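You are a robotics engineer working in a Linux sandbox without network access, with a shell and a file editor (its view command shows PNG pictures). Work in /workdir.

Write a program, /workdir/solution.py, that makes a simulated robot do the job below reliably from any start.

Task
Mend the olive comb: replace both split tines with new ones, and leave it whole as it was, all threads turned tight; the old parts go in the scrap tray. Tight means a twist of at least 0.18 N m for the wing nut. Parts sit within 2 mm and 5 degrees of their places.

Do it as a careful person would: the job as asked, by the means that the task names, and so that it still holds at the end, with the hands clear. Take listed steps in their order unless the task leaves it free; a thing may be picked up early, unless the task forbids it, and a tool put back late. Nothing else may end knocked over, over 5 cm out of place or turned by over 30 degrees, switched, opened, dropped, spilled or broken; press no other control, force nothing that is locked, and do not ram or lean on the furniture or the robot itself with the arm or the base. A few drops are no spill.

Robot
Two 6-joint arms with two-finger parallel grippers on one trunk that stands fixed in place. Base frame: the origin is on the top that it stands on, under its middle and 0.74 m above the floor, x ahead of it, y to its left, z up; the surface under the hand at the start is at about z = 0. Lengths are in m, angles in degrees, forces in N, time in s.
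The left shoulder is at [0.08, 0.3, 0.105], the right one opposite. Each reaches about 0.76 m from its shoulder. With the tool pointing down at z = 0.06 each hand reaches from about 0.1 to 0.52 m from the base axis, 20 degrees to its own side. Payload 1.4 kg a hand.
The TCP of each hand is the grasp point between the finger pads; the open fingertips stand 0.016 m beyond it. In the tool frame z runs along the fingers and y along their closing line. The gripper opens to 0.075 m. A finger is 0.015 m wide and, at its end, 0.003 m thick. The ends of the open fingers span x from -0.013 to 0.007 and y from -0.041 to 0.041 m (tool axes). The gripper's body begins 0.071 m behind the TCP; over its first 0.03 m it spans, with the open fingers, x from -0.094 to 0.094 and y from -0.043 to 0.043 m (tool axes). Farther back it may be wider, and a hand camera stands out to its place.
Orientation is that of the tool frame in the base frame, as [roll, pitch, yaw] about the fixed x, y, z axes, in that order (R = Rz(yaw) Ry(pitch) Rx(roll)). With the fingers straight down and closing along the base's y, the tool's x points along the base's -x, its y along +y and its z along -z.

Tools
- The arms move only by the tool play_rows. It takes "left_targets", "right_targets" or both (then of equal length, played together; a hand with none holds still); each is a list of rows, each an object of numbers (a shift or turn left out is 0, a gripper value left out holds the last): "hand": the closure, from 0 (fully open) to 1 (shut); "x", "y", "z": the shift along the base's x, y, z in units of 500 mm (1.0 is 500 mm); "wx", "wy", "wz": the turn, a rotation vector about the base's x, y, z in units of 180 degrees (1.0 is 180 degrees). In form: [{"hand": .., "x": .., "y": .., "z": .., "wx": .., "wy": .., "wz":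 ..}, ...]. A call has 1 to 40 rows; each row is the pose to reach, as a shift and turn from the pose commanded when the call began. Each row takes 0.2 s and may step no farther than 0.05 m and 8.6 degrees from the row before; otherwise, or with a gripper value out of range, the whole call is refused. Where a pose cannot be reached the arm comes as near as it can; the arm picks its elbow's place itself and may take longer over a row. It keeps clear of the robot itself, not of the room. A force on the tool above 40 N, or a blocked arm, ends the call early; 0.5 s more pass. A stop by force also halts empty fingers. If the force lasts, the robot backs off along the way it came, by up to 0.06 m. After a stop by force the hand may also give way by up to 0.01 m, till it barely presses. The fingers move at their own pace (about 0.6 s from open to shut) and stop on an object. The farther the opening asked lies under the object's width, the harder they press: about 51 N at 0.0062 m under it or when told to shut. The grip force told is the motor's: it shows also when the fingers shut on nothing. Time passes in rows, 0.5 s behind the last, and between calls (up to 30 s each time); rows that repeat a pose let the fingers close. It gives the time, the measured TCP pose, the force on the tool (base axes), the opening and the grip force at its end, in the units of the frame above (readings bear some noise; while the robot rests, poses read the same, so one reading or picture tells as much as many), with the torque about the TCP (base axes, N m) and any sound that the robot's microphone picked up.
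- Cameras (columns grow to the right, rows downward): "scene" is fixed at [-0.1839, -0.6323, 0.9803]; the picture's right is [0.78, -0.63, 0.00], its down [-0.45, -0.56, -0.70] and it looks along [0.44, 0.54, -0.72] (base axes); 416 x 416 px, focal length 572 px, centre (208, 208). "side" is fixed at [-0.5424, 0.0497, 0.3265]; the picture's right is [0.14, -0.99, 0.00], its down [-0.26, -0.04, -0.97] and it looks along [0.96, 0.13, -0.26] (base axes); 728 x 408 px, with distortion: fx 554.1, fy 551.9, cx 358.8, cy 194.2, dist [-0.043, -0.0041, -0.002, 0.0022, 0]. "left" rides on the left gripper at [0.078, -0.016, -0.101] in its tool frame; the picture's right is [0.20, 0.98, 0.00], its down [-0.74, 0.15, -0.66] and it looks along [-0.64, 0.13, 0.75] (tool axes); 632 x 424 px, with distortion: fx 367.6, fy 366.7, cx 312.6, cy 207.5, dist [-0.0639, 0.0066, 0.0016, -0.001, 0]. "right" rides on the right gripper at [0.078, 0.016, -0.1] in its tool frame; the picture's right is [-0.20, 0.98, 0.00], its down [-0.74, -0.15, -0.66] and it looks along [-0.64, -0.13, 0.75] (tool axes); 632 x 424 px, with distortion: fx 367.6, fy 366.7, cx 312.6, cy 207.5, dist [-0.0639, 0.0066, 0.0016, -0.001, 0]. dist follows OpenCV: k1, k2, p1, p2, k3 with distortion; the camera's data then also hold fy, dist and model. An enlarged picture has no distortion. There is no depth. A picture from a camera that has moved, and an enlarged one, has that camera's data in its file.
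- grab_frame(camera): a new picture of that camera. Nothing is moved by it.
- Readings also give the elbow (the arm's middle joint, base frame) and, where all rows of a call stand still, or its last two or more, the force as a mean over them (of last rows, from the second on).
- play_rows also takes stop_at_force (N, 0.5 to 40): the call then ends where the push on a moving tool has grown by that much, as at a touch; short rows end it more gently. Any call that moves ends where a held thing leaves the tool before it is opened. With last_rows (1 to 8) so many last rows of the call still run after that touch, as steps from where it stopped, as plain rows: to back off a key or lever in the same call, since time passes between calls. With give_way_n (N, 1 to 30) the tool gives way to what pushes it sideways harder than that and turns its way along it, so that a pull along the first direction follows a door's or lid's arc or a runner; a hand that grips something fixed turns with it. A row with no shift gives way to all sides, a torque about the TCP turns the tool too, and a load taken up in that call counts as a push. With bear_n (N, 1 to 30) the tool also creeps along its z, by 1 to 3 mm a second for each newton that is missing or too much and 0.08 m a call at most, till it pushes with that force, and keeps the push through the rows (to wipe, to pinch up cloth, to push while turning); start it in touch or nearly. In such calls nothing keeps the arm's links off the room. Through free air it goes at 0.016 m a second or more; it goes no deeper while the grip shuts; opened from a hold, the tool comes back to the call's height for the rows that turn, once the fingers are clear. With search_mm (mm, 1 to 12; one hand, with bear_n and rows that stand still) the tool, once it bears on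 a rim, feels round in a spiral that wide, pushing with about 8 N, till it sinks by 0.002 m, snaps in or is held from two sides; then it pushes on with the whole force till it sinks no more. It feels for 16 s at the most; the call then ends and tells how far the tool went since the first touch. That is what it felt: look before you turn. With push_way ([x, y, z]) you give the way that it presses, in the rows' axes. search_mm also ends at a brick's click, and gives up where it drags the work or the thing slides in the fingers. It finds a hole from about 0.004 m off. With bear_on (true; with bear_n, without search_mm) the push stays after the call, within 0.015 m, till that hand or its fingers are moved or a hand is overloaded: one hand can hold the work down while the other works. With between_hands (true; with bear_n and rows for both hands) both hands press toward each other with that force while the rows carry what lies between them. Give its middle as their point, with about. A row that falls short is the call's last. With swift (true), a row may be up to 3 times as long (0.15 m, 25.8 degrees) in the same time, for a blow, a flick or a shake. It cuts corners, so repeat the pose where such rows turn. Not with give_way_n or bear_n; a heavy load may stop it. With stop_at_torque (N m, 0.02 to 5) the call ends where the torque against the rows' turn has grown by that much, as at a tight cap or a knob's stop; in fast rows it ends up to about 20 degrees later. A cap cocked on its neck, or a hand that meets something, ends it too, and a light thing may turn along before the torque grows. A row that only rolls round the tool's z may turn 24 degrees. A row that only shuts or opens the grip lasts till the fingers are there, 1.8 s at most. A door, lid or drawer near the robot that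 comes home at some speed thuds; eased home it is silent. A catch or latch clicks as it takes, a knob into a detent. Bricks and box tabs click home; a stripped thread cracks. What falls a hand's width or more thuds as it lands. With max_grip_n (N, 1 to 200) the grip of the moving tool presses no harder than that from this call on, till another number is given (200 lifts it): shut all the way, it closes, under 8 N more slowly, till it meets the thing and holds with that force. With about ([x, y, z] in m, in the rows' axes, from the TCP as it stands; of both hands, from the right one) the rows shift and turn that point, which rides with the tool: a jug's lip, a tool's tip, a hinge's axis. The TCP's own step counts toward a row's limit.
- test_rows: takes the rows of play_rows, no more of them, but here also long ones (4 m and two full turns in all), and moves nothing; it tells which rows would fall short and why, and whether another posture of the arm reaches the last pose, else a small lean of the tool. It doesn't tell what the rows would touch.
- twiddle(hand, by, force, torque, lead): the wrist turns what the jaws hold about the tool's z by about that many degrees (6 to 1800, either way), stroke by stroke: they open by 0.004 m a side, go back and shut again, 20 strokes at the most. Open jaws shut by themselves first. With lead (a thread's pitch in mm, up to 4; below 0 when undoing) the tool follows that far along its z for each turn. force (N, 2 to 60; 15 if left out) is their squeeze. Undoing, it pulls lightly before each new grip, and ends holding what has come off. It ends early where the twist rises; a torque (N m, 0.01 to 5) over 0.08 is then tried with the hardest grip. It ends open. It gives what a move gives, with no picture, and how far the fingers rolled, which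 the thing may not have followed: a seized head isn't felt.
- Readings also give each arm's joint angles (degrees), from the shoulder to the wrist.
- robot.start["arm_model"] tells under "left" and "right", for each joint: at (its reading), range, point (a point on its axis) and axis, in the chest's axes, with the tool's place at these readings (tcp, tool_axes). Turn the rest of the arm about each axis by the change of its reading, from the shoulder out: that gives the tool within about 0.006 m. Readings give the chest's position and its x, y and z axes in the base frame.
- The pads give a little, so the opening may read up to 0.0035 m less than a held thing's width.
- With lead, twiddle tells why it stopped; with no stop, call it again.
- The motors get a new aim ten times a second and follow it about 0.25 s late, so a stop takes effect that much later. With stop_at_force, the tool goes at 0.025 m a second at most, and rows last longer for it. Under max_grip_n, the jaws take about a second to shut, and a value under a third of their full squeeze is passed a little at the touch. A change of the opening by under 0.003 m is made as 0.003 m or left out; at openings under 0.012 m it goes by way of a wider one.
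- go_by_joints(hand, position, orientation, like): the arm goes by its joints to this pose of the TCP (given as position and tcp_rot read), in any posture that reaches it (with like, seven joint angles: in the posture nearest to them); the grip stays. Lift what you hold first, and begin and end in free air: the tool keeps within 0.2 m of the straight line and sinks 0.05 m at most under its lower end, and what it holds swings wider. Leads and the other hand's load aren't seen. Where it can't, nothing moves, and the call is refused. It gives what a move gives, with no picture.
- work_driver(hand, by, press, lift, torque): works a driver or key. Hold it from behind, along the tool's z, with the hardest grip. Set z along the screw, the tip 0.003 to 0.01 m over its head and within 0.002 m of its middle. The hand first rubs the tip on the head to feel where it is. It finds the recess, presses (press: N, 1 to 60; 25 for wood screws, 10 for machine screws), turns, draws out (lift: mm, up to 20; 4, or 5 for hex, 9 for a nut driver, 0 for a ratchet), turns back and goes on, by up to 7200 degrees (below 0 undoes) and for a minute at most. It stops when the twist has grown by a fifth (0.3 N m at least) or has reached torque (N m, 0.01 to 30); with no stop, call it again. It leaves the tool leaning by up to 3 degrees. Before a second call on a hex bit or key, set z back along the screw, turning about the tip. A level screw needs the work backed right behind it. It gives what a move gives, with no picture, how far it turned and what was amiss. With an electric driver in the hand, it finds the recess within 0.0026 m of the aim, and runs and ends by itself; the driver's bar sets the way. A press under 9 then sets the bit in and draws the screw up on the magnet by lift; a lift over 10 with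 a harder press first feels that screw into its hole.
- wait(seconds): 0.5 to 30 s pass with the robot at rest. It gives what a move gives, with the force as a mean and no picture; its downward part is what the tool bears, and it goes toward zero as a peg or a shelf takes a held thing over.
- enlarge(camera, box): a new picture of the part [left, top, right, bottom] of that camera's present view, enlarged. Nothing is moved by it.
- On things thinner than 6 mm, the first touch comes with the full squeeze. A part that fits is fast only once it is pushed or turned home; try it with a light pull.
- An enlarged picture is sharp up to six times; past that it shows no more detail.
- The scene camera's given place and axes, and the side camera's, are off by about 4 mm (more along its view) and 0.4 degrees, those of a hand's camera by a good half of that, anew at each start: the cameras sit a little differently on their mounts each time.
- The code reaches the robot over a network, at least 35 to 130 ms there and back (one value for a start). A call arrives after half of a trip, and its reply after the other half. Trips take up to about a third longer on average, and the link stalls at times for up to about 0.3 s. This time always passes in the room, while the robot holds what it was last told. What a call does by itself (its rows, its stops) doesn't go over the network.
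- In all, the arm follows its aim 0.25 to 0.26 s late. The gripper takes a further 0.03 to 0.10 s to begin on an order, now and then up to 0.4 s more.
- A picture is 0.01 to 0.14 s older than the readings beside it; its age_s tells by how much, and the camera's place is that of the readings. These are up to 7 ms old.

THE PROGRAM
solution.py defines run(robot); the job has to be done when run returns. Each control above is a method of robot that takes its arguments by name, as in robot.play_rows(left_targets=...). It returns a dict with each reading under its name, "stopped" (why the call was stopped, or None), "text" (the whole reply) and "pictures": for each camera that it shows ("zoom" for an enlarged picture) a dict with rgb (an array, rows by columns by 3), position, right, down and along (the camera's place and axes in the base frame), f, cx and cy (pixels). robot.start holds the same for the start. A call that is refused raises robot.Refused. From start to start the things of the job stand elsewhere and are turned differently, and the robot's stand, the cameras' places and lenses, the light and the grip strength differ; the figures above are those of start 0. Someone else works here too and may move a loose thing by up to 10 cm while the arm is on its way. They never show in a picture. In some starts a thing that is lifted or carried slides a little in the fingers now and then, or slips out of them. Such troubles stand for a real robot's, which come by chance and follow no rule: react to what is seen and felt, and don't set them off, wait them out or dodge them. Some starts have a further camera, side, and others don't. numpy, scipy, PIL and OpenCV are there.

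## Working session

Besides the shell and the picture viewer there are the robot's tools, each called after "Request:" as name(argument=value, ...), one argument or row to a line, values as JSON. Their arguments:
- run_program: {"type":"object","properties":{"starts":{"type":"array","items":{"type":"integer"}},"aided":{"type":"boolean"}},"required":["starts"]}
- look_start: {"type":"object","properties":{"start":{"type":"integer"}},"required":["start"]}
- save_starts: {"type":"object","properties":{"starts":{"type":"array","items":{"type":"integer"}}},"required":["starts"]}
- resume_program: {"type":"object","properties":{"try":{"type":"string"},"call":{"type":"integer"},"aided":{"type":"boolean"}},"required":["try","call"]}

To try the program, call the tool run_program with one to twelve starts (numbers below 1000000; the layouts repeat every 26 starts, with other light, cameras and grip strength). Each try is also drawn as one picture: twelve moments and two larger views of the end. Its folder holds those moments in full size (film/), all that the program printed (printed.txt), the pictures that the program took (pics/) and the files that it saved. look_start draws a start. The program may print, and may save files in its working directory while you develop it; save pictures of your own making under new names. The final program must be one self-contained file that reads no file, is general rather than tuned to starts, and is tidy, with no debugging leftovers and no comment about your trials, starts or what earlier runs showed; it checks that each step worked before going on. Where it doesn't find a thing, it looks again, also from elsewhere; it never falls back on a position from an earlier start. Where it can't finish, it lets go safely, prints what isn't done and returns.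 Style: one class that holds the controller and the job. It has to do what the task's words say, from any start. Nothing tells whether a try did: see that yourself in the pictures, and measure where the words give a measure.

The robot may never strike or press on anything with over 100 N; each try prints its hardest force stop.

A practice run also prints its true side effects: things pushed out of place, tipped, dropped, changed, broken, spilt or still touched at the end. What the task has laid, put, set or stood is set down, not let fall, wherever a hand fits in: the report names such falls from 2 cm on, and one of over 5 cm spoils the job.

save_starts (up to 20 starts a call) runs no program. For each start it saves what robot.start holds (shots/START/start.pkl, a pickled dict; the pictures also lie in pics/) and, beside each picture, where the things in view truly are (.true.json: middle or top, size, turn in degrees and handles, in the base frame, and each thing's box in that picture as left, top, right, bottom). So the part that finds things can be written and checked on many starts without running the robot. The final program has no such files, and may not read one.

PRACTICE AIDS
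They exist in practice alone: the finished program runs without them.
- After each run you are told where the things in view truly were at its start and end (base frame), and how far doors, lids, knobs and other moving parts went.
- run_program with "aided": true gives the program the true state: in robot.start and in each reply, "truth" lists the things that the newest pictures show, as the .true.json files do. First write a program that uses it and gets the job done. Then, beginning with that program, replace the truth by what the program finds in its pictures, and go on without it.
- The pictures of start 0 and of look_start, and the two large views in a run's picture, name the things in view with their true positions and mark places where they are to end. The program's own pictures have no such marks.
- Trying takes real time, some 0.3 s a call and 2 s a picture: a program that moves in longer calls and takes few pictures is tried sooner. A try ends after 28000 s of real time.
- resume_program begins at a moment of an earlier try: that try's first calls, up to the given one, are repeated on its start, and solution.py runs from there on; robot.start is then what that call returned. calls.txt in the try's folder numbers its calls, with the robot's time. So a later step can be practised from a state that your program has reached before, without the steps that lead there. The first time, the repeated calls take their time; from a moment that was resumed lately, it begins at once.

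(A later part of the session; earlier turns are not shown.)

```bash
cd /workdir && wc -l src/*.py && cat src/f_job.py
```

```text
  253 src/a_geom.py
  193 src/b_shapes.py
  291 src/c_vision.py
  312 src/d_robot.py
  281 src/e_sight.py
  628 src/f_job.py
 1958 total

    # ---- carrying

    def table_outline(self):
        """The part of the table that is sure to be there: what lies between the things on it."""
        marks = [self.corners(name)[:, :2] for name in ("comb", "block", "tray")]
        marks += [apply(self.pose("leaflet"), [(-210, -97, 0), (210, -97, 0)])[:, :2],
                  [(0, 0), (60, 300), (60, -300)]]
        return Delaunay(np.vstack(marks))

    def table_spots(self, name):
        """Poses and costs for laying a part on a free bit of table, near the comb."""
        table, comb = self.table_outline(), self.pose("comb")[:2, 3]
        x, y, yaw = self.rng.uniform([80, comb[1] - 400, -180], [520, comb[1] + 400, 180], (1500, 3)).T
        poses = planar(x, y, yaw) @ self.things[name].rest
        rim = self.shape(name).spheres
        rim = rim[::len(rim) // 40 + 1]
        points = apply(poses, rim[:, :3])
        inside = np.all([table.find_simplex(points[..., :2] + shift) >= 0
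                         for shift in ((20, 0), (-20, 0), (0, 20), (0, -20))], (0, 2))
        gaps = self.gaps(points, rim[:, 3] + 30, [name]) + 30
        good = inside & (gaps > 25)
        costs = norm(poses[:, :2, 3] - comb, axis=1) / 150 + (60 - gaps) / 8
        return poses[good], costs[good]

    def tray_spots(self):
        """Poses and costs for a tine that lies in the tray, or slants with its peg on the floor."""
        x, y, yaw, slant, roll = self.rng.uniform([-35, -50, 0, 0, 0], [35, 50, 360, 60, 360],
                                                  (150000, 5)).T
        poses = planar(x, y, yaw) @ spin("y", 90 - slant) @ move(z=-40) @ spin("z", roll)
        spheres = np.array([(0, 0, 3, 4), (0, 0, 16, 8.5), (0, 0, 90, 2.5)])
        points = apply(poses, spheres[:, :3])
        poses[:, 2, 3] += TRAY_FLOOR + 2 - (points[..., 2] - spheres[:, 3]).min(1)
        fallen = points[:, 0] + 85 * spin("z", yaw)[:, :3, 0]
        spare = ([54, 69] - np.abs(np.hstack([points, fallen[:, None]])[..., :2])).min((1, 2))
        good = (spare > 3) & (np.abs(poses[:, 2, 1]) < 0.55)
        costs = (slant / 20) ** 2 + 15 / (np.abs(spare) + 1) + 4 * np.abs(poses[:, 2, 1])
        poses, costs = flatten(self.pose("tray")) @ poses[good], costs[good]
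        kept = np.zeros(len(poses), bool)
        for hand in SIDES:
            for grip in HANDLING["split"].grips:
                kept[np.flatnonzero(joint_room(joints_for(hand, poses @ grip)) > 3)[:900]] = True
        return poses[kept], costs[kept]

    def comb_spots(self, name, x, z):
        """Poses and costs for a part in its place; a tine is best seen from beside the row."""
        turns = HANDLING[self.things[name].kind].turns
        costs = np.clip(5 - 8 * np.abs(turns[:, 1, 0]), 0, 5) * (self.things[name].kind == "tine")
        return flatten(self.pose("comb")) @ move(x, 0, z) @ turns, costs

    def lift_for(self, name, base, grip):
        """How far above its place on base a part is brought or taken away."""
        if base in (None, "tray"):
            return 45
        over_tine = TINE_LENGTH + 17 - (grip @ NIP)[2, 3]
        return {"bar": 84, "nut": NUT_LIFT}.get(self.things[name].kind, over_tine)

    def plan_carry(self, name, base, spots, hands=SIDES, grips=None, margin=0):
        """The hand and grip with which a part can be both taken and put on one of the spots."""
        thing = self.things[name]
        handling, best = HANDLING[thing.kind], Record(cost=np.inf)
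        terms = handling.opening, np.mean(handling.widths), [name], 1.5, margin + 1
        starts = self.level(name) @ handling.turns
        for hand in hands:
            for rank, grip in enumerate(grips or handling.grips):
                cost = rank * 0.3 + (0 if self.arms[hand].calibrated else 5)
                takes = starts @ grip
                askew = np.where(np.abs(takes[:, 2, 1]) < 0.15, 0, np.inf)
                lifts = [self.lift_for(name, parent, grip) for parent in (thing.parent, base)]
                index, more = self.choose(hand, takes, askew, lifts[0], *terms)
                if cost + more < best.cost:
                    cost += more
                    if spots:
                        cost += self.choose(hand, spots[0] @ grip, spots[1], lifts[1], *terms)[1]
                    if cost < best.cost:
                        best = Record(cost=cost, hand=hand, turn=handling.turns[index], grip=grip)
                        best.rank = rank  # DEV
        return best if np.isfinite(best.cost) else None

    def approach(self, hand, base, place, lift, opening=None):
        """Bring the tool, or the part that it holds, over its place on base, by sight."""
        in_view = bool(base)
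        for turn in range(5):
            target = self.tool_for(hand, self.pose(base) @ place)
            above = move(z=lift) @ target
            if joint_room(joints_for(hand, np.array([target, above]))).min() < -0.5:
                break
            if turn and is_near(self.pose(hand), above, 6, 4):
                return target
            self.travel(hand, above, opening)
            if self.children(hand):
                self.see_held(hand)
            if in_view and not self.see(hand, self.root(base)):
                in_view = False
                self.inspect(hand, self.root(base))
        raise RuntimeError(f"the {hand} hand cannot get into place")

    def grips(self, hand, name):
        """Shut the fingers; tells whether they stop at the width of this part."""
        self.grip(hand, 0)
        least, most = HANDLING[self.things[name].kind].widths
        self.note("closed on", name, self.opening(hand))  # DEV
        return least < self.opening(hand) < most

    def close_on(self, hand, name):
        if not self.grips(hand, name):
            raise RuntimeError(f"the fingers do not hold the {name}")

    def pick(self, name, base, spots, hands=SIDES, grips=None):
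        """Take a part so that it can go on one of spots(); gives the hand that holds it."""
        thing = self.things[name]
        if thing.parent in SIDES:
            return thing.parent

        def planner(margin):
            return self.plan_carry(name, base, spots(), hands, grips, margin)

        plan = planner(0)
        if not plan and base and (thing.parent is None or base == "tray"):
            plan = self.relay(name, planner)
        plan = plan or self.arrange(planner)
        if not plan:
            raise RuntimeError(f"no way to carry the {name}")
        hand, lift = plan.hand, self.lift_for(name, thing.parent, plan.grip)
        self.note("pick", name, hand, "cost %.1f rank %d" % (plan.cost, plan.rank))  # DEV
        self.take_up(hand)
        target = self.approach(hand, name, plan.turn @ plan.grip, lift, HANDLING[thing.kind].opening)
        self.slide(hand, target)
        self.settle(hand, target, 1)
        self.close_on(hand, name)
        self.attach(name, hand, self.pose(name) @ plan.turn)
        self.slide(hand, move(z=lift) @ target, 14)
        self.close_on(hand, name)
        return hand

    def relay(self, name, planner):
        """Lay a part on the table where planner(margin) has a plan for it, and give that plan."""
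        thing, (poses, costs) = self.things[name], self.table_spots(name)
        before = thing.parent, thing.place
        for pose in poses[np.argsort(costs)[:60]]:
            thing.parent, thing.place = None, pose
            onward, (thing.parent, thing.place) = planner(3), before
            turns = HANDLING[thing.kind].turns
            spots = pose @ turns, np.where(np.abs((pose @ turns)[:, 2, 1]) < 0.15, 0, np.inf)
            if onward and self.plan_carry(name, None, spots):
                self.note("relay", name)  # DEV
                self.lay_down(self.pick(name, None, lambda: spots), None, spots)
                return planner(0)
        return None

    def bring(self, hand, base, spots):
        """Bring the part held over the best of the spots; gives that spot's place on base."""
        name, = self.children(hand)
        thing, grip = self.things[name], inv(self.things[name].place)
        lift = self.lift_for(name, base, grip)
        index, _ = self.choose(hand, spots[0] @ grip, spots[1], lift, HANDLING[thing.kind].opening,
                               self.opening(hand), need=0.3, margin=-1)
        if index is None:
            raise RuntimeError(f"no way to put the {name} in place")
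        self.note("put", name, "lean %.0f" % lean_of(spots[0][index]), "cost %.1f" % spots[1][index])  # DEV
        place = thing.seats[base] = inv(self.level(base) if base else EYE) @ spots[0][index]
        self.approach(hand, base, place, lift)
        self.close_on(hand, name)
        return place

    def tool_for(self, hand, pose):
        """The tool's pose with the part that it holds, or else itself, at pose."""
        for name in self.children(hand):
            return pose @ inv(self.things[name].place)
        return pose

    def release(self, hand, base, place):
        name, = self.children(hand)
        lift = self.lift_for(name, base, inv(self.things[name].place))
        way = joints_for(hand, line(self.pose(hand), move(z=lift) @ self.pose(hand)))
        self.play(hand, self.joints(hand)[None])
        self.grip(hand, HANDLING[self.things[name].kind].opening)
        self.things[name].parent, self.things[name].place = base, place
        self.play(hand, way)

    def lay_down(self, hand, base, spots):
        place = self.bring(hand, base, spots)
        self.slide(hand, move(z=-2.5) @ self.tool_for(hand, self.pose(base) @ place), 12)
        self.release(hand, base, place)

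    def hover(self, hand, place, tolerance):
        """Bring the part held to rest at a place over the comb, true to the picture.

        It comes from above each time, so that the joints' play is taken up for the way on down.
        Gives the trim of the joints' commands that makes up for their friction there.
        """
        name, = self.children(hand)
        ends = np.outer(STUD_PLACES, [name == "bar", 0, 0])
        trim = np.zeros(6)
        for turn in range(10):
            target = self.tool_for(hand, self.pose("comb") @ place)
            poses = move(z=np.array([8, 5, 2.5, 0.8, 0])) @ target
            way = joints_for(hand, np.vstack([line(self.pose(hand), poses[0], 12), poses]))
            self.play(hand, way, trim=trim)
            trim = (trim + 0.6 * (way[-1] - self.joints(hand))).clip(-0.7, 0.7)
            if turn % 3 == 0:
                self.see_held(hand)
            self.see(hand, "comb")
            miss = apply(inv(self.pose("comb")) @ self.pose(name), ends) - apply(place, ends)
            self.note("hover", miss.round(1).ravel()[:6 if name == "bar" else 3])  # DEV
            if norm(miss * [1, 1, 0.15], axis=1).max() < tolerance * (1 + turn / 10):
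                break
        return trim + 0.4 * (way[-1] - self.joints(hand))

    def sinks(self, hand, by, trim):
        """Go straight down; tells whether the hand got there."""
        goal = move(z=-by) @ self.pose(hand)
        self.slide(hand, goal, 4, trim)
        self.note("sinks", by, difference(self.pose(hand), goal).round(1), self.state[hand + "_ft_force"])  # DEV
        return self.pose(hand)[2, 3] < goal[2, 3] + 3

    def insert(self, hand, place, depth):
        """Lower the part held into its place in the comb, which it enters depth above that."""
        name, = self.children(hand)
        bias = np.zeros(3)
        for attempt in range(6):
            aside = bias + np.r_[self.rng.normal(0, 0.3 * max(attempt - 1, 0), 2), depth + 4.5]
            trim = self.hover(hand, move(*aside) @ place, 0.7 if name == "bar" else 0.5)
            if self.sinks(hand, 12, trim):
                seat = self.tool_for(hand, self.pose("comb") @ move(*bias) @ place)[2, 3]
                self.sinks(hand, self.pose(hand)[2, 3] - seat + 3, trim)
                if self.pose(hand)[2, 3] < seat + 3:
                    self.release(hand, "comb", place)
                    return self.sits(hand, name) or self.lose(name)
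            # A part that stands on the rim shows how far off its range from the camera was judged.
            self.see_held(hand)
            self.see(hand, "comb")
            foot, eye = ((inv(self.pose("comb")) @ pose)[:3, 3]
                         for pose in (self.pose(name), self.pose(hand) @ self.arms[hand].mount))
            above = foot[2] - place[2, 3] - depth
            if abs(above) < 3.5:
                bias = (foot - eye) * above / (foot - eye)[2]
            self.note("bias", (foot - place[:3, 3]).round(1), bias.round(1))  # DEV
        raise RuntimeError(f"the {name} does not go into its place")

    # ---- turning nuts

    def stroke_merits(self, hand, name, x, tilt):
        """For each middle direction of a half turn, the least room that the hand has in it."""
        heights = np.array([[NUT_SEAT], [STUD_TOP], [NUT_SEAT + NUT_LIFT]])
        stud = flatten(self.pose("comb")) @ move(x)
        poses = move(*stud[:2, 3], heights) @ spin("z", DIRECTIONS) @ grip_pose(NUT_NIP, tilt)
        joints, skip = joints_for(hand, poses), [name, "bar", "comb"]
        turning = np.minimum(joint_room(joints).min(0) - 1.5, 8)
        ends, some = turning.copy(), turning > 0
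        if some.sum() > len(DIRECTIONS) / 2:
            ends[some], lifted, shut = (
                self.clearance(hand, joints[level, some], opening, skip, False) - 1.5
                for level, opening in ((0, NUT_OPENING), (2, NUT_OPENING), (0, 16)))
            turning[some] = np.min([turning[some], lifted, shut], 0)
        return np.min([np.roll(turning, k) for k in range(-16, 17)]
                      + [np.roll(ends, k) for k in (-16, -14, 14, 16)], 0)

    def plan_strokes(self, name, x, least=0):
        """The hand, the tilt and the middle direction for half turns of a nut on the stud at x."""
        best = None
        for hand in SIDES:
            for tilt in (0, 6, 12, 18, 24, 32):
                merits = self.stroke_merits(hand, name, x, tilt)
                index = (merits + 0.1 * (np.roll(merits, 1) + np.roll(merits, -1))).argmax()
                worth = merits[index] - tilt / 12 + 2 * self.arms[hand].calibrated
                if merits[index] > least and (not best or worth > best.worth):
                    best = Record(hand=hand, tilt=tilt, middle=DIRECTIONS[index], worth=worth,
                                  least=merits[index], grip=grip_pose(NUT_NIP, tilt))
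        return best

    def prepare_strokes(self, name, x):
        plan = self.arrange(lambda margin: self.plan_strokes(name, x, margin))
        if not plan:
            raise RuntimeError(f"no room to turn the {name}")
        self.note("strokes", name, plan.hand, plan.tilt, plan.middle, "least %.1f" % plan.least)  # DEV
        self.take_up(plan.hand)
        return plan
< truncated lines 287-335 >
...back)
            way, press = np.vstack([way, away]), press + [0] * len(away)
            openings += [NUT_OPENING] * len(away)
        self.play(hand, joints_for(hand, way), openings, press)
        self.attach(name, "comb", motions[-1] @ self.pose(name))
        return end

    def way_back(self, name, end, angle):
        """Poses that open the hand on a nut, rise over its wings and turn there by the angle."""
        top = move(z=NUT_LIFT) @ end
        back = self.screw(name, angle * eased(abs(angle) / 23)) @ top
        return np.vstack([[end, end], line(end, top, NUT_LIFT), back])

    def comes_off(self, hand, name, pose):
        """Pull lightly at a gripped nut. If it comes away it stays in the hand, else it is lowered."""
        place = self.things[name].place
        self.attach(name, hand, self.pose(name))
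        free = False
        try:
            self.slide(hand, move(z=11) @ pose, 6)
            self.see(hand, "comb")
            free = (inv(self.pose("comb")) @ self.pose(name))[2, 3] > STUD_TOP + 3
            self.note("pull", name, "%.1f -> %.1f" % (place[2, 3], (inv(self.pose("comb")) @ self.pose(name))[2, 3]))  # DEV
        finally:
            self.things[name].seats["comb"] = place
            if not free:
                self.things[name].parent, self.things[name].place = "comb", place
        if free:
            return True
        self.slide(hand, pose, 6)
        self.things["comb"].place = self.level("comb")
        return False

    def tighten(self, hand, name, start, angle):
        """Turn a gripped nut in short steps, pressing the comb down; tells whether it got tight."""
        self.play(hand, joints_for(hand, np.array([start] * 3)), press=[7, 14, 20])
        turned, strained, tight = 0, [], False
        while turned > angle and not tight:
            twist = self.state[hand + "_ft_torque"][2]
            step = max(-16 if twist < 0.15 else -6, angle - turned)
            way = self.screw(name, turned + np.array([0.5, 1]) * step) @ start
            self.play(hand, joints_for(hand, way), press=20)
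            turned, twist = turned + step, self.state[hand + "_ft_torque"][2]
            strained = strained + [twist] if twist > 0.2 else []
            self.twists = getattr(self, "twists", []) + ["%.0f:%.2f" % (-turned, twist)]  # DEV
            tight = twist > 0.36 or len(strained) > 7
        self.note("tighten", name, "z %.1f" % self.things[name].place[2, 3], *self.twists); self.twists = []  # DEV
        motion = self.screw(name, turned)
        end = self.screw(name, turned + (4 if strained else 0)) @ start
        self.play(hand, joints_for(hand, np.array([end] * 3)), press=[20, 10, 0])
        self.attach(name, "comb", motion @ self.pose(name))
        self.play(hand, joints_for(hand, self.way_back(name, end, 0 if tight else 180)), NUT_OPENING)
        if tight and np.mean(strained[-3:]) < 0.26:
            raise RuntimeError(f"the comb turns with the {name}")
        return tight

    def still_fits(self, name, plan):
        merits = self.stroke_merits(plan.hand, name, self.things[name].place[0, 3], plan.tilt)
        return merits[DIRECTIONS == plan.middle][0] > -1

    def undo(self, name):
        """Turn a nut off its stud; it ends in the hand."""
        plan = None
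        for _ in range(20):
            if not plan or not self.still_fits(name, plan):
                plan = self.prepare_strokes(name, self.things[name].place[0, 3])
            start, angle = self.grip_nut(name, plan, 1)
            height = self.things[name].place[2, 3] + angle * PITCH / 360
            if height < THREAD_END - 0.9:
                self.turn(plan.hand, name, start, angle, -180)
                continue
            end = self.turn(plan.hand, name, start, angle)
            if self.comes_off(plan.hand, name, end):
                return self.slide(plan.hand, move(z=NUT_LIFT - 7) @ end)
            self.play(plan.hand, joints_for(plan.hand, self.way_back(name, end, -180)), NUT_OPENING)
        raise RuntimeError(f"the {name} does not come off")

    def start_thread(self, name, x):
        """Set a nut on its stud and turn it until the thread holds it."""
        plan = self.prepare_strokes(name, x)
        hand = self.pick(name, "comb", lambda: None, [plan.hand], [plan.grip])
        for _ in range(4):
            place = move(x, 0, THREAD_END) @ spin("z", plan.middle + 90 - yaw_of(self.pose("comb")))
            self.approach(hand, "comb", place, NUT_LIFT - 8)
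            trim = self.hover(hand, move(z=5) @ place, 1.0)
            start = self.tool_for(hand, self.pose("comb") @ place)
            self.sinks(hand, 8, trim)
            if self.pose(hand)[2, 3] > start[2, 3] + 3:
                raise RuntimeError(f"the {name} does not go onto its stud")
            self.things[name].parent, self.things[name].place = "comb", place
            end = self.turn(hand, name, start, -184)
            if not self.comes_off(hand, name, end):
                return self.play(hand, joints_for(hand, self.way_back(name, end, 180)), NUT_OPENING)
            self.slide(hand, move(z=NUT_LIFT - 7) @ end)
        raise RuntimeError(f"the {name} does not take its thread")

    def do_up(self, name, tight):
        """Turn a nut down until it is tight, or else until it is just short of the bar."""
        plan = None
        for _ in range(20):
            if not plan or not self.still_fits(name, plan):
                plan = self.prepare_strokes(name, self.things[name].place[0, 3])
            start, angle = self.grip_nut(name, plan, -1)
            free = (NUT_SEAT + 0.3 - self.things[name].place[2, 3]) * 360 / PITCH
            if free < angle - 60 * tight:
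                self.turn(plan.hand, name, start, angle, 180)
            elif not tight:
                return self.turn(plan.hand, name, start, min(free, -1), 0)
            elif self.tighten(plan.hand, name, start, angle):
                return None
        raise RuntimeError(f"the {name} does not get tight")

    # ---- sliding the comb

    def slides_freely(self, goal):
        way, filling = line(self.level("comb"), goal, 25, 12), self.shape("comb").spheres[::7]
        return self.gaps(apply(way, filling[:, :3]), filling[:, 3], self.family("comb")).min() > 8

    def plan_slide(self, goal):
        """The hand and the grip on the comb's head with which it can be slid to goal, if any."""
        way = line(self.level("comb"), goal, 25, 12)
        x, yaw, tilt = grid([-110, 110], [0, 180], [0, 15, 30])
        grips, best = move(x) @ spin("z", yaw) @ grip_pose(16, tilt), Record(cost=np.inf)
        for hand in SIDES:
            joints = joints_for(hand, np.vstack([way, move(z=[55]) @ goal])[:, None] @ grips)
            costs = np.where(joint_room(joints).min(0) > 2, 0 if self.arms[hand].calibrated else 5, np.inf)
            for index in np.flatnonzero(np.isfinite(costs)):
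                if self.clearance(hand, joints[:, index], 62, self.family("comb")).min() < 4:
                    costs[index] = np.inf
            index, cost = self.choose(hand, self.level("comb") @ grips, costs, 55, 62)
            if cost < best.cost:
                best = Record(cost=cost, hand=hand, grip=grips[index])
        return best if np.isfinite(best.cost) else None

    def slide_comb(self, goal):
        plan = self.slides_freely(goal) and self.plan_slide(goal)
        if not plan:
            raise RuntimeError("no way to slide the comb")
        hand = plan.hand
        self.take_up(hand)
        self.slide(hand, self.approach(hand, "comb", plan.grip, 55, 62))
        self.grip(hand, 0)
        if not 44 < self.opening(hand) < 51:
            raise RuntimeError("the fingers did not close rightly on the comb")
        way = line(self.level("comb"), goal, 8, 3) @ inv(self.level("comb")) @ self.pose("comb")
        self.play(hand, joints_for(hand, move(z=1) @ way @ plan.grip))
        self.things["comb"].place = way[-1]
        self.grip(hand, 62)
        self.slide(hand, move(z=55) @ self.pose(hand))
        self.see(hand, "comb")

    def arrange(self, planner):
        """What planner(margin) gives, after sliding the comb as little as it takes to get a plan."""
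        comb, here, plan = self.things["comb"], self.level("comb"), planner(0)
        if plan or any(self.children(hand) for hand in SIDES):
            return plan
        shifts = self.rng.normal(0, [1, 1, 0.4], (300, 3))
        shifts *= (np.geomspace(15, 180, 300) / norm(shifts * [1, 1, 2.5], axis=1))[:, None]
        before, table = comb.place, self.table_outline()
        for x, y, yaw in shifts:
            goal = move(x, y) @ here @ spin("z", yaw)
            ends = apply(goal, [(-80, 0, 0), (80, 0, 0)])[:, :2]
            if (table.find_simplex(ends) >= 0).all() and self.slides_freely(goal):
                comb.place = goal
                plan, comb.place = planner(1.5), before
                if plan and self.plan_slide(goal):
                    self.note("slide comb by", np.round([x, y, yaw]))  # DEV
                    self.slide_comb(goal)
                    return planner(0)
        return None

    def comb_is_handy(self, least):
        """Whether the nuts can be turned with this much room and the bar can be lifted."""
        if not all(self.plan_strokes(name, x, least) for name, x in zip(NUTS, STUD_PLACES)):
            return False
        handling = HANDLING["bar"]
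        takes = (self.level("bar") @ handling.turns[:, None] @ handling.grips).reshape(-1, 4, 4)
        return any(self.choose(hand, takes, np.zeros(len(takes)), 90, handling.opening,
                               skip=["bar", *NUTS])[1] < 8 for hand in SIDES)

    # ---- the job

    def survey(self):
        self.find("leaflet", "comb", "block", "tray")
        self.home = self.level("comb")
        plans = [self.plan_strokes(name, x) for name, x in zip(NUTS, STUD_PLACES)]
        hands = [plan.hand for plan in plans if plan] + ["left" if self.home[1, 3] > 0 else "right"]
        self.take_up(hands[0])
        self.inspect(hands[0], "leaflet")
        self.leaflet_doubt = 8
        worst = sorted(self.orange, key=lambda name: np.mean(self.orange[name]))
        self.note("orange", [(name, len(v), round(float(np.mean(v)), 2)) for name, v in self.orange.items()])  # DEV
        self.split = {name: self.things[name].place[0, 3] for name in worst[:2]}
        for name in self.split:
            self.things[name].kind = "split"

    def set_comb_to_hand(self):
        self.arrange(lambda margin: self.comb_is_handy(0.5 + margin))

    def lay_aside(self, name):
        if self.things[name].kind == "nut" and self.things[name].parent == "comb":
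            self.undo(name)
        hand = self.pick(name, None, lambda: self.table_spots(name))
        self.lay_down(hand, None, self.table_spots(name))

    def scrap(self, name):
        thing, spots = self.things[name], self.tray_spots()
        if thing.parent is None:
            x, y, _ = apply(inv(self.level("tray")) @ self.pose(name), [0, 0, TINE_LENGTH / 2])
            if abs(x) < 60 and abs(y) < 75:
                return self.attach(name, "tray", self.pose(name))
        self.lay_down(self.pick(name, "tray", lambda: spots), "tray", spots)

    def fit(self, name, x, z, depth):
        if self.things[name].parent != "comb":
            hand = self.pick(name, "comb", lambda: self.comb_spots(name, x, z))
            self.insert(hand, self.bring(hand, "comb", self.comb_spots(name, x, z)), depth)

    def fit_nut(self, name, x, tight):
        nut = self.things[name]
        if nut.parent == "comb" and nut.place[2, 3] > THREAD_END - 0.3:
            self.undo(name)
        if nut.parent != "comb":
            self.start_thread(name, x)
        self.do_up(name, tight)

    def return_comb(self):
        if not is_near(self.home @ move(58), self.level("comb") @ move(58), 35, 20):
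            self.slide_comb(self.home)

    def steps(self):
        """The job as its steps in order: what each is called, and the call that does it."""
        yield "find the parts", self.survey
        yield "set the comb within reach", self.set_comb_to_hand
        for name in (*NUTS, "bar"):
            yield f"take off the {name}", self.lay_aside, name
        for name in self.split:
            yield f"scrap split {name}", self.scrap, name
        for name, x in zip(SPARES, self.split.values()):
            yield f"fit the {name}", self.fit, name, x, TINE_SEAT, PEG
        yield "fit the bar", self.fit, "bar", 0, BAR_SEAT, STUD_TOP - BAR_SEAT
        # The bar rests on the tines' collars and would tip under one tight nut.
        yield f"run down the {NUTS[0]}", self.fit_nut, NUTS[0], STUD_PLACES[0], False
        for name, x in zip(NUTS[::-1], STUD_PLACES[::-1]):
            yield f"tighten the {name}", self.fit_nut, name, x, True
        yield "put the comb back in its place", self.return_comb

    def recover(self, again):
        """Get the hands free after a mishap, and find what has gone astray."""
        working = [hand for hand in SIDES if not self.arms[hand].parked]
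        for hand in working:
            self.restore_aim(hand)
            for name in self.children(hand):
                if not self.grips(hand, name) and not self.see_held(hand):
                    self.lost[name] = self.pose(name)
                    self.things[name].parent, self.things[name].place = None, None
            if not self.children(hand):
                self.grip(hand, min(self.opening(hand) + 10, WIDEST))
            self.rise(hand)
            for name in self.children(hand) if again else ():
                self.lay_down(hand, None, self.table_spots(name))
        for name in list(self.lost):
            if self.things[name].kind in HANDLING:
                self.seek((working or list(SIDES))[0], name)
            else:
                self.find(name)
            del self.lost[name]

    def finish(self, hand):
        self.lost.clear()
        for name in self.children(hand):
            self.lay_down(hand, None, self.table_spots(name))
        self.park(hand)

    def insist(self, step, *arguments):
        """Do a step, setting things right and trying again when it goes wrong."""
        for attempt in range(9):
            try:
                if attempt:
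                    self.recover(again=attempt % 3 == 0)
                step(*arguments)
                return True
            except (RuntimeError, self.robot.Refused) as trouble:
                print(f"Trouble: {trouble}")
                self.trouble()  # DEV
        return False

    def mend(self):
        for title, *call in self.steps():
            if self.checkpoint(title):  # DEV
                continue  # DEV
            if not self.insist(*call):
                print(f"Not done: {title}, and all that follows.")
                break
        else:
            print("The comb is mended.")
        for hand in SIDES:
            self.insist(self.finish, hand)


def run(robot):
    CombMender(robot).mend()
```

```bash
cd /workdir && sed -n 285,338p src/f_job.py; cat src/d_robot.py
```

```text
        start = pose @ spin("z", plan.middle + way * ahead - yaw_of(pose))
        return start @ plan.grip, way * (96 - ahead)

    def grip_nut(self, name, plan, way):
        """Look at a nut on its stud and grip it; gives the tool's pose and the stroke's angle."""
        hand = plan.hand
        for _ in range(5):
            target, _ = self.stroke_start(name, plan, way)
            lifts = move(z=np.array([NUT_LIFT, 45, 65]))
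            if not is_near(self.pose(hand), lifts[0] @ target, 45, 25):
                reached = joint_room(joints_for(hand, lifts @ target)) > 2
                self.travel(hand, lifts[max(reached.sum() - 1, 0)] @ target, NUT_OPENING)
            elif not is_near(self.pose(hand), lifts[0] @ target, 7, 14):
                self.travel(hand, lifts[0] @ target, NUT_OPENING)
            if not self.nut_on_stud(self.see(hand, "comb") or self.lose("comb"), name):
                self.lose(name)
            target, angle = self.stroke_start(name, plan, way)
            if is_near(self.pose(hand), lifts[0] @ target, 7, 14):
                break
        else:
            raise RuntimeError(f"cannot get over the {name}")
        way_down = np.vstack([line(self.pose(hand), move(z=20) @ target, 20, 16)[-2:],
                              line(move(z=20) @ target, target, 20)])
        self.play(hand, joints_for(hand, way_down), NUT_OPENING)
        self.settle(hand, target, 1.6)
        self.close_on(hand, name)
        return target, angle

    def screw(self, name, angles):
        """The motions that take a nut along its thread by these angles."""
        axis = self.pose(name)
        return axis @ move(z=angles * PITCH / 360) @ spin("z", angles) @ inv(axis)

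    def turn(self, hand, name, start, angle, back=None):
        """Turn a gripped nut, pressing lightly so that the comb stays; gives the tool's end pose.

        With an angle for back, the hand then lets go, rises and turns by that for the next stroke.
        """
        motions = self.screw(name, eased(abs(angle) / 15) * angle)
        way = np.vstack([motions, motions[-1:]]) @ start
        press, openings, end = [4] * len(motions) + [0], [0] * len(way), way[-1]
        if back is not None:
            away = self.way_back(name, end, back)
            way, press = np.vstack([way, away]), press + [0] * len(away)
            openings += [NUT_OPENING] * len(away)
        self.play(hand, joints_for(hand, way), openings, press)
        self.attach(name, "comb", motions[-1] @ self.pose(name))
        return end

    def way_back(self, name, end, angle):
        """Poses that open the hand on a nut, rise over its wings and turn there by the angle."""
        top = move(z=NUT_LIFT) @ end
        back = self.screw(name, angle * eased(abs(angle) / 23)) @ top
        return np.vstack([[end, end], line(end, top, NUT_LIFT), back])


# --------------------------------------------------------------------------------- the robot

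NUTS = ("first nut", "second nut")
SPARES = ("first spare", "second spare")
NUT_NIP, NUT_OPENING, NUT_LIFT = 9, 23, 27
DIRECTIONS = np.arange(-180, 180, 6.0)
# For each kind of part: the turns that leave it looking the same, the ways to hold it, the
# opening to come with, and the width at which the fingers then shut on it.
HANDLING = {
    "tine": Record(turns=spin("z", np.arange(0, 360, 15.0)), opening=20, widths=(5, 13.5),
                   grips=[grip_pose(*grip) for grip in (
                       (66, 10), (66, 20), (66, 0), (64, 30), (66, -15), (58, 40), (43, 40),
                       (52, 50), (43, 50), (43, 60), (43, -52))]),
    "split": Record(turns=spin("z", np.arange(0, 360, 15.0)), opening=20, widths=(5, 13.5),
                    grips=[grip_pose(*grip) for grip in (
                        (60, 52), (43, 50), (62, 40), (64, 28), (66, 12), (43, 70), (43, 90))]),
    "nut": Record(turns=spin("z", np.array([0, 180])), opening=NUT_OPENING, widths=(13.5, 18),
                  grips=[grip_pose(NUT_NIP, tilt) for tilt in (0, 8, 15, 22, 30)]),
    "bar": Record(turns=spin("z", np.array([0, 180])), opening=48, widths=(30, 36),
                  grips=[grip_pose(7, tilt) for tilt in (0, 8, 15, -10, -20)]),
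}


class CombMender:
    """Keeps a model of the things on the table, and mends the comb with it.

    A thing's place is given in the frame of its parent: another thing, a hand, or None for the
    table. Its place is None while it has not been found. Steps raise RuntimeError when they fail.
    """

    def __init__(self, robot):
        self.robot, self.state = robot, robot.start
        self.lenses, self.whites = dict(robot.start["pictures"]), {}
        self.rng = np.random.default_rng(0)
        self.arms = {}
        for hand in SIDES:
            mount = inv(self.reading(hand)) @ camera_pose(self.lenses[hand])
            self.arms[hand] = Record(offsets=np.zeros(6), given_mount=mount, mount=mount,
                                     aim=self.reading(hand), aim_known=False, lead=np.zeros(6),
                                     calibrated=False, parked=False)
        self.room = np.vstack([self.arm_spheres(hand) for hand in SIDES])
        parts = [("leaflet", "leaflet", None, None), ("comb", "body", None, None),
                 ("block", "block", None, None), ("tray", "tray", None, None),
                 ("bar", "bar", "comb", move(z=BAR_SEAT))]
        parts += [(name, "nut", "comb", move(x, 0, NUT_SEAT)) for name, x in zip(NUTS, STUD_PLACES)]
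        parts += [(name, "tine", "block", move(x, 0, SPARE_SEAT))
                  for name, x in zip(SPARES, SPARE_PLACES)]
        parts += [(f"tine {number}", "tine", "comb", move(x, 0, TINE_SEAT))
                  for number, x in enumerate(TINE_PLACES, 1)]
        self.things = {name: Record(kind=kind, parent=parent, place=place, seats={parent: place},
                                    rest=LYING if kind == "tine" else EYE)
                       for name, kind, parent, place in parts}
        self.orange, self.split, self.lost = {}, {}, {}
        self.home, self.leaflet_doubt = None, 20

    # ---- the model

    def reading(self, hand):
        pose = move(*np.array(self.state[hand + "_position"]) * 1000)
        pose[:3, :3] = Rotation.from_euler("xyz", self.state[hand + "_tcp_rot"], True).as_matrix()
        return pose

    def joints(self, hand):
        return joints_for(hand, self.reading(hand)) + self.arms[hand].offsets

    def opening(self, hand):
        return self.state[hand + "_gripper_width"] * 1000

    def pose(self, name):
        """Where a thing or a hand's tool is."""
        if name is None:
            return EYE
        if name in SIDES:
            return tool_pose(name, self.joints(name))
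        return self.pose(self.things[name].parent) @ self.things[name].place

    def level(self, name):
        """A standing thing's pose without the small lean and height that the arm's errors lend it."""
        root = self.things[self.root(name)]
        return flatten(root.place @ inv(root.rest)) @ root.rest @ inv(root.place) @ self.pose(name)

    def attach(self, name, parent, pose):
        self.things[name].parent, self.things[name].place = parent, inv(self.pose(parent)) @ pose

    def children(self, name):
        return [child for child, thing in self.things.items() if thing.parent == name]

    def family(self, name):
        return [name] + [part for child in self.children(name) for part in self.family(child)]

    def root(self, name):
        parent = None if name in SIDES else self.things[name].parent
        return name if parent is None else self.root(parent)

    def shape(self, name):
        return SHAPES[self.things[name].kind]

    def known(self):
        """The things that stand somewhere known and are not in a hand."""
        return [name for name in self.things if self.root(name) not in SIDES
                and self.things[self.root(name)].place is not None]

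    def corners(self, name):
        points = np.vstack([solid.starts for solid in self.shape(name).solids])
        return apply(self.pose(name), points)

    def spheres(self, hand, joints, opening, loaded=True):
        """Middles and radii of spheres on the arm, with the hand and its load last."""
        last = [hand_spheres(hand, round(opening))]
        for name in self.children(hand) if loaded else ():
            last.append(moved(self.things[name].place, self.shape(name).spheres))
        groups = LINK_SPHERES + [np.vstack(last)]
        points = [apply(frame, group[:, :3])
                  for frame, group in zip(link_frames(hand, joints), groups)]
        return np.concatenate(points, -2), np.concatenate([group[:, 3] for group in groups])

    def arm_spheres(self, hand):
        return np.column_stack(self.spheres(hand, self.joints(hand), self.opening(hand), False))

    # ---- planning

    def walls(self):
        """Directions and distances of the nearest walls there may be behind and beside the leaflet."""
        angles = np.array([72, 90, 108, -15, 15, 165, 195])
        ways = spin("z", yaw_of(self.pose("leaflet")) + angles)[:, :3, 0].T
        margins = np.where(np.abs(angles - 90) < 45, 20, 150)
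        limits = [(self.room[:, :3] @ ways + self.room[:, 3:]).max(0) + margins]
        for name in set(self.children(None)) & set(self.known()):
            limits.append((self.corners(name) @ ways).max(0) + (25 if name == "leaflet" else 110))
        return ways, np.max(limits, 0)

    def gaps(self, points, radii, skip=()):
        """For each set of spheres, its least distance from the things, the pole and the walls."""
        known, spheres = self.known(), numbered(points, radii)
        least = np.full(len(points), float(FAR))
        lower_gaps(least, spheres, FIXTURES)
        for root in set(self.children(None)) & set(known):
            origin, local = inv(self.pose(root)), moved(inv(self.pose(root)), spheres)
            local[:, 3] += self.leaflet_doubt if root == "leaflet" else 0
            if self.children(root):
                local = local[near_boxes(local, np.vstack([self.shape(root).boxes, LOAD_SPACE]))]
            for name in set(self.family(root)) - set(skip):
                lower_gaps(least, moved(inv(origin @ self.pose(name)), local), self.shape(name).boxes)
        if "leaflet" in known:
            ways, limits = self.walls()
            large = radii > 8
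            room = limits - points[:, large] @ ways - radii[large, None]
            least = np.minimum(least, room.min((1, 2), initial=FAR))
        return least

    def clearance(self, hand, joints, opening, skip=(), loaded=True):
        """For each posture, the arm's least distance from anything."""
        points, radii = self.spheres(hand, joints, opening, loaded)
        base, wrist = len(LINK_SPHERES[0]), sum(map(len, LINK_SPHERES[:4]))
        least = self.gaps(points[:, base:], radii[base:], skip)
        unknown = {"comb", "block"} - set(self.known())
        heights = points[:, wrist:, 2] - radii[wrist:] - (110 if unknown else -2)
        least = np.minimum(least, heights.min(1))
        outer = (np.arange(len(radii)) >= wrist) & (radii > 2)
        for frame, boxes in zip(link_frames(hand, joints), OWN_BOXES):
            lower_gaps(least, numbered(apply(inv(frame), points[:, outer]), radii[outer]), boxes)
        for other in SIDES:
            if other != hand and self.arms[other].parked:
                boxes = np.insert(self.arm_spheres(other), [3, 3, 3], 0, 1)
                lower_gaps(least, numbered(points[:, radii > 2], radii[radii > 2] + 20),
                           boxes[boxes[:, 6] > 8])
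        return least

    def choose(self, hand, poses, costs, lift, opening, shut=None, skip=(), need=1.5, margin=0):
        """Index and cost of the best tool pose that the hand can reach from lift above it."""
        heights = np.linspace(0, lift, int(lift / 30) + 2) if lift else np.zeros(1)
        joints = joints_for(hand, move(z=heights)[:, None] @ poses)
        room = joint_room(joints).min(0)
        costs = np.where(room > 1.5 + margin, costs + 20 / (np.abs(room) + 3), np.inf)
        order, best = np.argsort(costs)[:np.isfinite(costs).sum()], (None, np.inf)
        for rank, chunk in enumerate(np.split(order[:1500], [12, 24, 48, 96, 200, 400, 700, 1100])):
            if not len(chunk) or costs[chunk[0]] + 1 + rank ** 2 / 3 > best[1]:
                break
            gaps = self.clearance(hand, joints[:, chunk].reshape(-1, 6), opening, skip, False)
            gaps = gaps.reshape(len(heights), -1).min(0)
            totals = np.where(gaps > need, costs[chunk] + 12 / (np.abs(gaps) + 1), np.inf)
            if shut and totals.min() < best[1]:
                totals[self.clearance(hand, joints[0, chunk], shut, skip, False) < need - 1] = np.inf
            if totals.min() < best[1]:
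                best = chunk[totals.argmin()], totals.min()
        return best

    def route(self, hand, goal, opening):
        """Postures to pass through on a free way to goal."""
        start = self.joints(hand)
        nodes = ends = np.array([start, goal])
        at_ends = self.clearance(hand, ends, opening)

        def free(joints):
            away = joint_distance(joints[:, None], ends)
            need = np.minimum((at_ends - 1.5 + away * wide / 175).min(1), wide)
            return self.clearance(hand, joints, opening) > need

        @lru_cache(None)
        def linked(i, j):
            return free(joint_line(nodes[i], nodes[j], 10)).all()

        for count, wide in ((0, 14), (150, 14), (300, 11), (500, 8)):
            linked.cache_clear()
            if count:
                between = start + self.rng.uniform(-0.3, 1.3, (count, 1)).clip(0, 1) * (goal - start)
                size = self.rng.uniform(0.1, 1, (count, 1))
                shifts = size * self.rng.normal([0, 0, 70], [70, 70, 50], (count, 3))
                tries = joints_for(hand, move(*shifts.T) @ tool_pose(hand, between))
                tries += size ** 2 * self.rng.normal(0, [8, 5, 5, 12, 8, 25], (count, 6))
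                tries = tries.clip(LOWEST + 3, HIGHEST - 3)
                tries = tries[joint_room(tries) > 2]
                nodes = np.vstack([nodes, tries[free(tries)]])
            path = shortest_path(joint_distance(nodes[:, None], nodes) ** 1.6 + 200, linked)
            if path:
                return nodes[path]
        raise RuntimeError(f"no free way for the {hand} arm")

    # ---- moving

    def send(self, hand, aims, openings=None):
        """Command the tool, a row for each pose as the motors would read it."""
        arm = self.arms[hand]
        openings = np.broadcast_to(np.nan if openings is None else openings, len(aims))
        for first in range(0, len(aims), 40):
            chunk = aims[first:first + 40]
            steps = difference(arm.aim, chunk) / [500, 500, 500, 180, 180, 180]
            rows = [dict(zip(("x", "y", "z", "wx", "wy", "wz"), step.tolist())) for step in steps]
            for row, opening in zip(rows, openings[first:]):
                if np.isfinite(opening):
                    row["hand"] = float(1 - opening / WIDEST)
            strides = difference(np.concatenate([[arm.aim], chunk[:-1]]), chunk)
            swift = bool(norm(strides[:, :3], axis=1).max() > 48
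                         or norm(strides[:, 3:], axis=1).max() > 8.4)
            self.state = self.robot.play_rows(**{hand + "_targets": rows}, swift=swift)
            arm.aim, arm.parked = chunk[-1], False
            if self.state["stopped"] or "out of reach" in self.state["text"]:
                arm.aim, arm.aim_known = self.reading(hand), False
                raise RuntimeError(f"the {hand} arm was stopped: {self.state['stopped']}")

    def play(self, hand, way, openings=None, press=0.0, trim=0.0):
        """Move through postures, leading each joint by its lag and by what it takes to press."""
        arm, leads = self.arms[hand], []
        for change in np.diff(way, axis=0, prepend=[self.joints(hand)]):
            arm.lead = np.clip(arm.lead + 2 * change, -LAG, LAG)
            leads.append(arm.lead)
        pressing = np.reshape(press, (-1, 1)) * strain(hand, way)
        self.send(hand, tool_pose(hand, way - arm.offsets + leads + pressing + trim), openings)

    def restore_aim(self, hand):
        """Make the robot's commanded pose known again, by commanding the one it stands in."""
        arm = self.arms[hand]
        if not arm.aim_known:
            arm.aim, arm.aim_known = self.reading(hand), True
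            self.state = self.robot.go_by_joints(
                hand=hand, position=list(self.state[hand + "_position"]),
                orientation=list(self.state[hand + "_tcp_rot"]),
                like=list(self.state[hand + "_joint angles"]))

    def travel(self, hand, pose, opening=None):
        self.restore_aim(hand)
        nodes = self.route(hand, joints_for(hand, pose), max(opening or 0, self.opening(hand)))
        way = [joint_line(a, b, 55) for a, b in zip(nodes, nodes[1:])]
        self.play(hand, np.vstack(way), opening)

    def slide(self, hand, pose, step=20, trim=0.0):
        self.play(hand, joints_for(hand, line(self.pose(hand), pose, step)), trim=trim)

    def grip(self, hand, opening):
        self.send(hand, self.arms[hand].aim[None], opening)

    def nudge(self, hand, pose):
        """Shift the command by what the joints lack to reach pose."""
        arm, goal = self.arms[hand], joints_for(hand, pose)
        command = joints_for(hand, arm.aim) + arm.offsets + goal - self.joints(hand)
        self.send(hand, tool_pose(hand, command.clip(goal - 1.2, goal + 1.2) - arm.offsets)[None])

    def settle(self, hand, pose, tolerance):
        for _ in range(4):
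            if is_near(self.pose(hand), pose, tolerance, 1):
                break
            self.nudge(hand, pose)

    def rise(self, hand):
        """Draw the hand straight up, clear of the things on the table, as far as it reaches."""
        poses = move(z=np.arange(0, 135 - self.pose(hand)[2, 3], 8)) @ self.pose(hand)
        reached = np.cumprod(joint_room(joints_for(hand, poses)) > -2).sum()
        if reached > 1:
            self.slide(hand, poses[reached - 1], 12)

    def park(self, hand, swing=None):
        """Fold the arm up, away from the work or else turned outward by about swing."""
        swings, reaches = grid(np.arange(-60, 91, 10), [215, 250, 285, 320])
        poses = (move(60, 300 * SIDES[hand]) @ spin("z", swings * SIDES[hand]) @ move(reaches)
                 @ spin("z", 180) @ grip_pose(165, 15))
        costs = np.abs(swings - (30 if swing is None else swing)) / 20 + reaches / 50
        for name in {"comb", "block", "tray"} & set(self.known()) if swing is None else ():
            costs += 25 * np.exp(-norm(poses[:, :2, 3] - self.pose(name)[:2, 3], axis=1) / 150)
        index, _ = self.choose(hand, poses, costs, 0, WIDEST, need=5)
        if index is not None and not is_near(self.pose(hand), poses[index], 20, 10):
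            self.travel(hand, poses[index])
        self.arms[hand].parked = True

    def take_up(self, hand):
        """Get the other arm out of the way and this one ready for fine work."""
        for other in SIDES:
            if other != hand and not self.arms[other].parked:
                self.park(other)
        if not self.arms[hand].calibrated:
            self.calibrate(hand)
```

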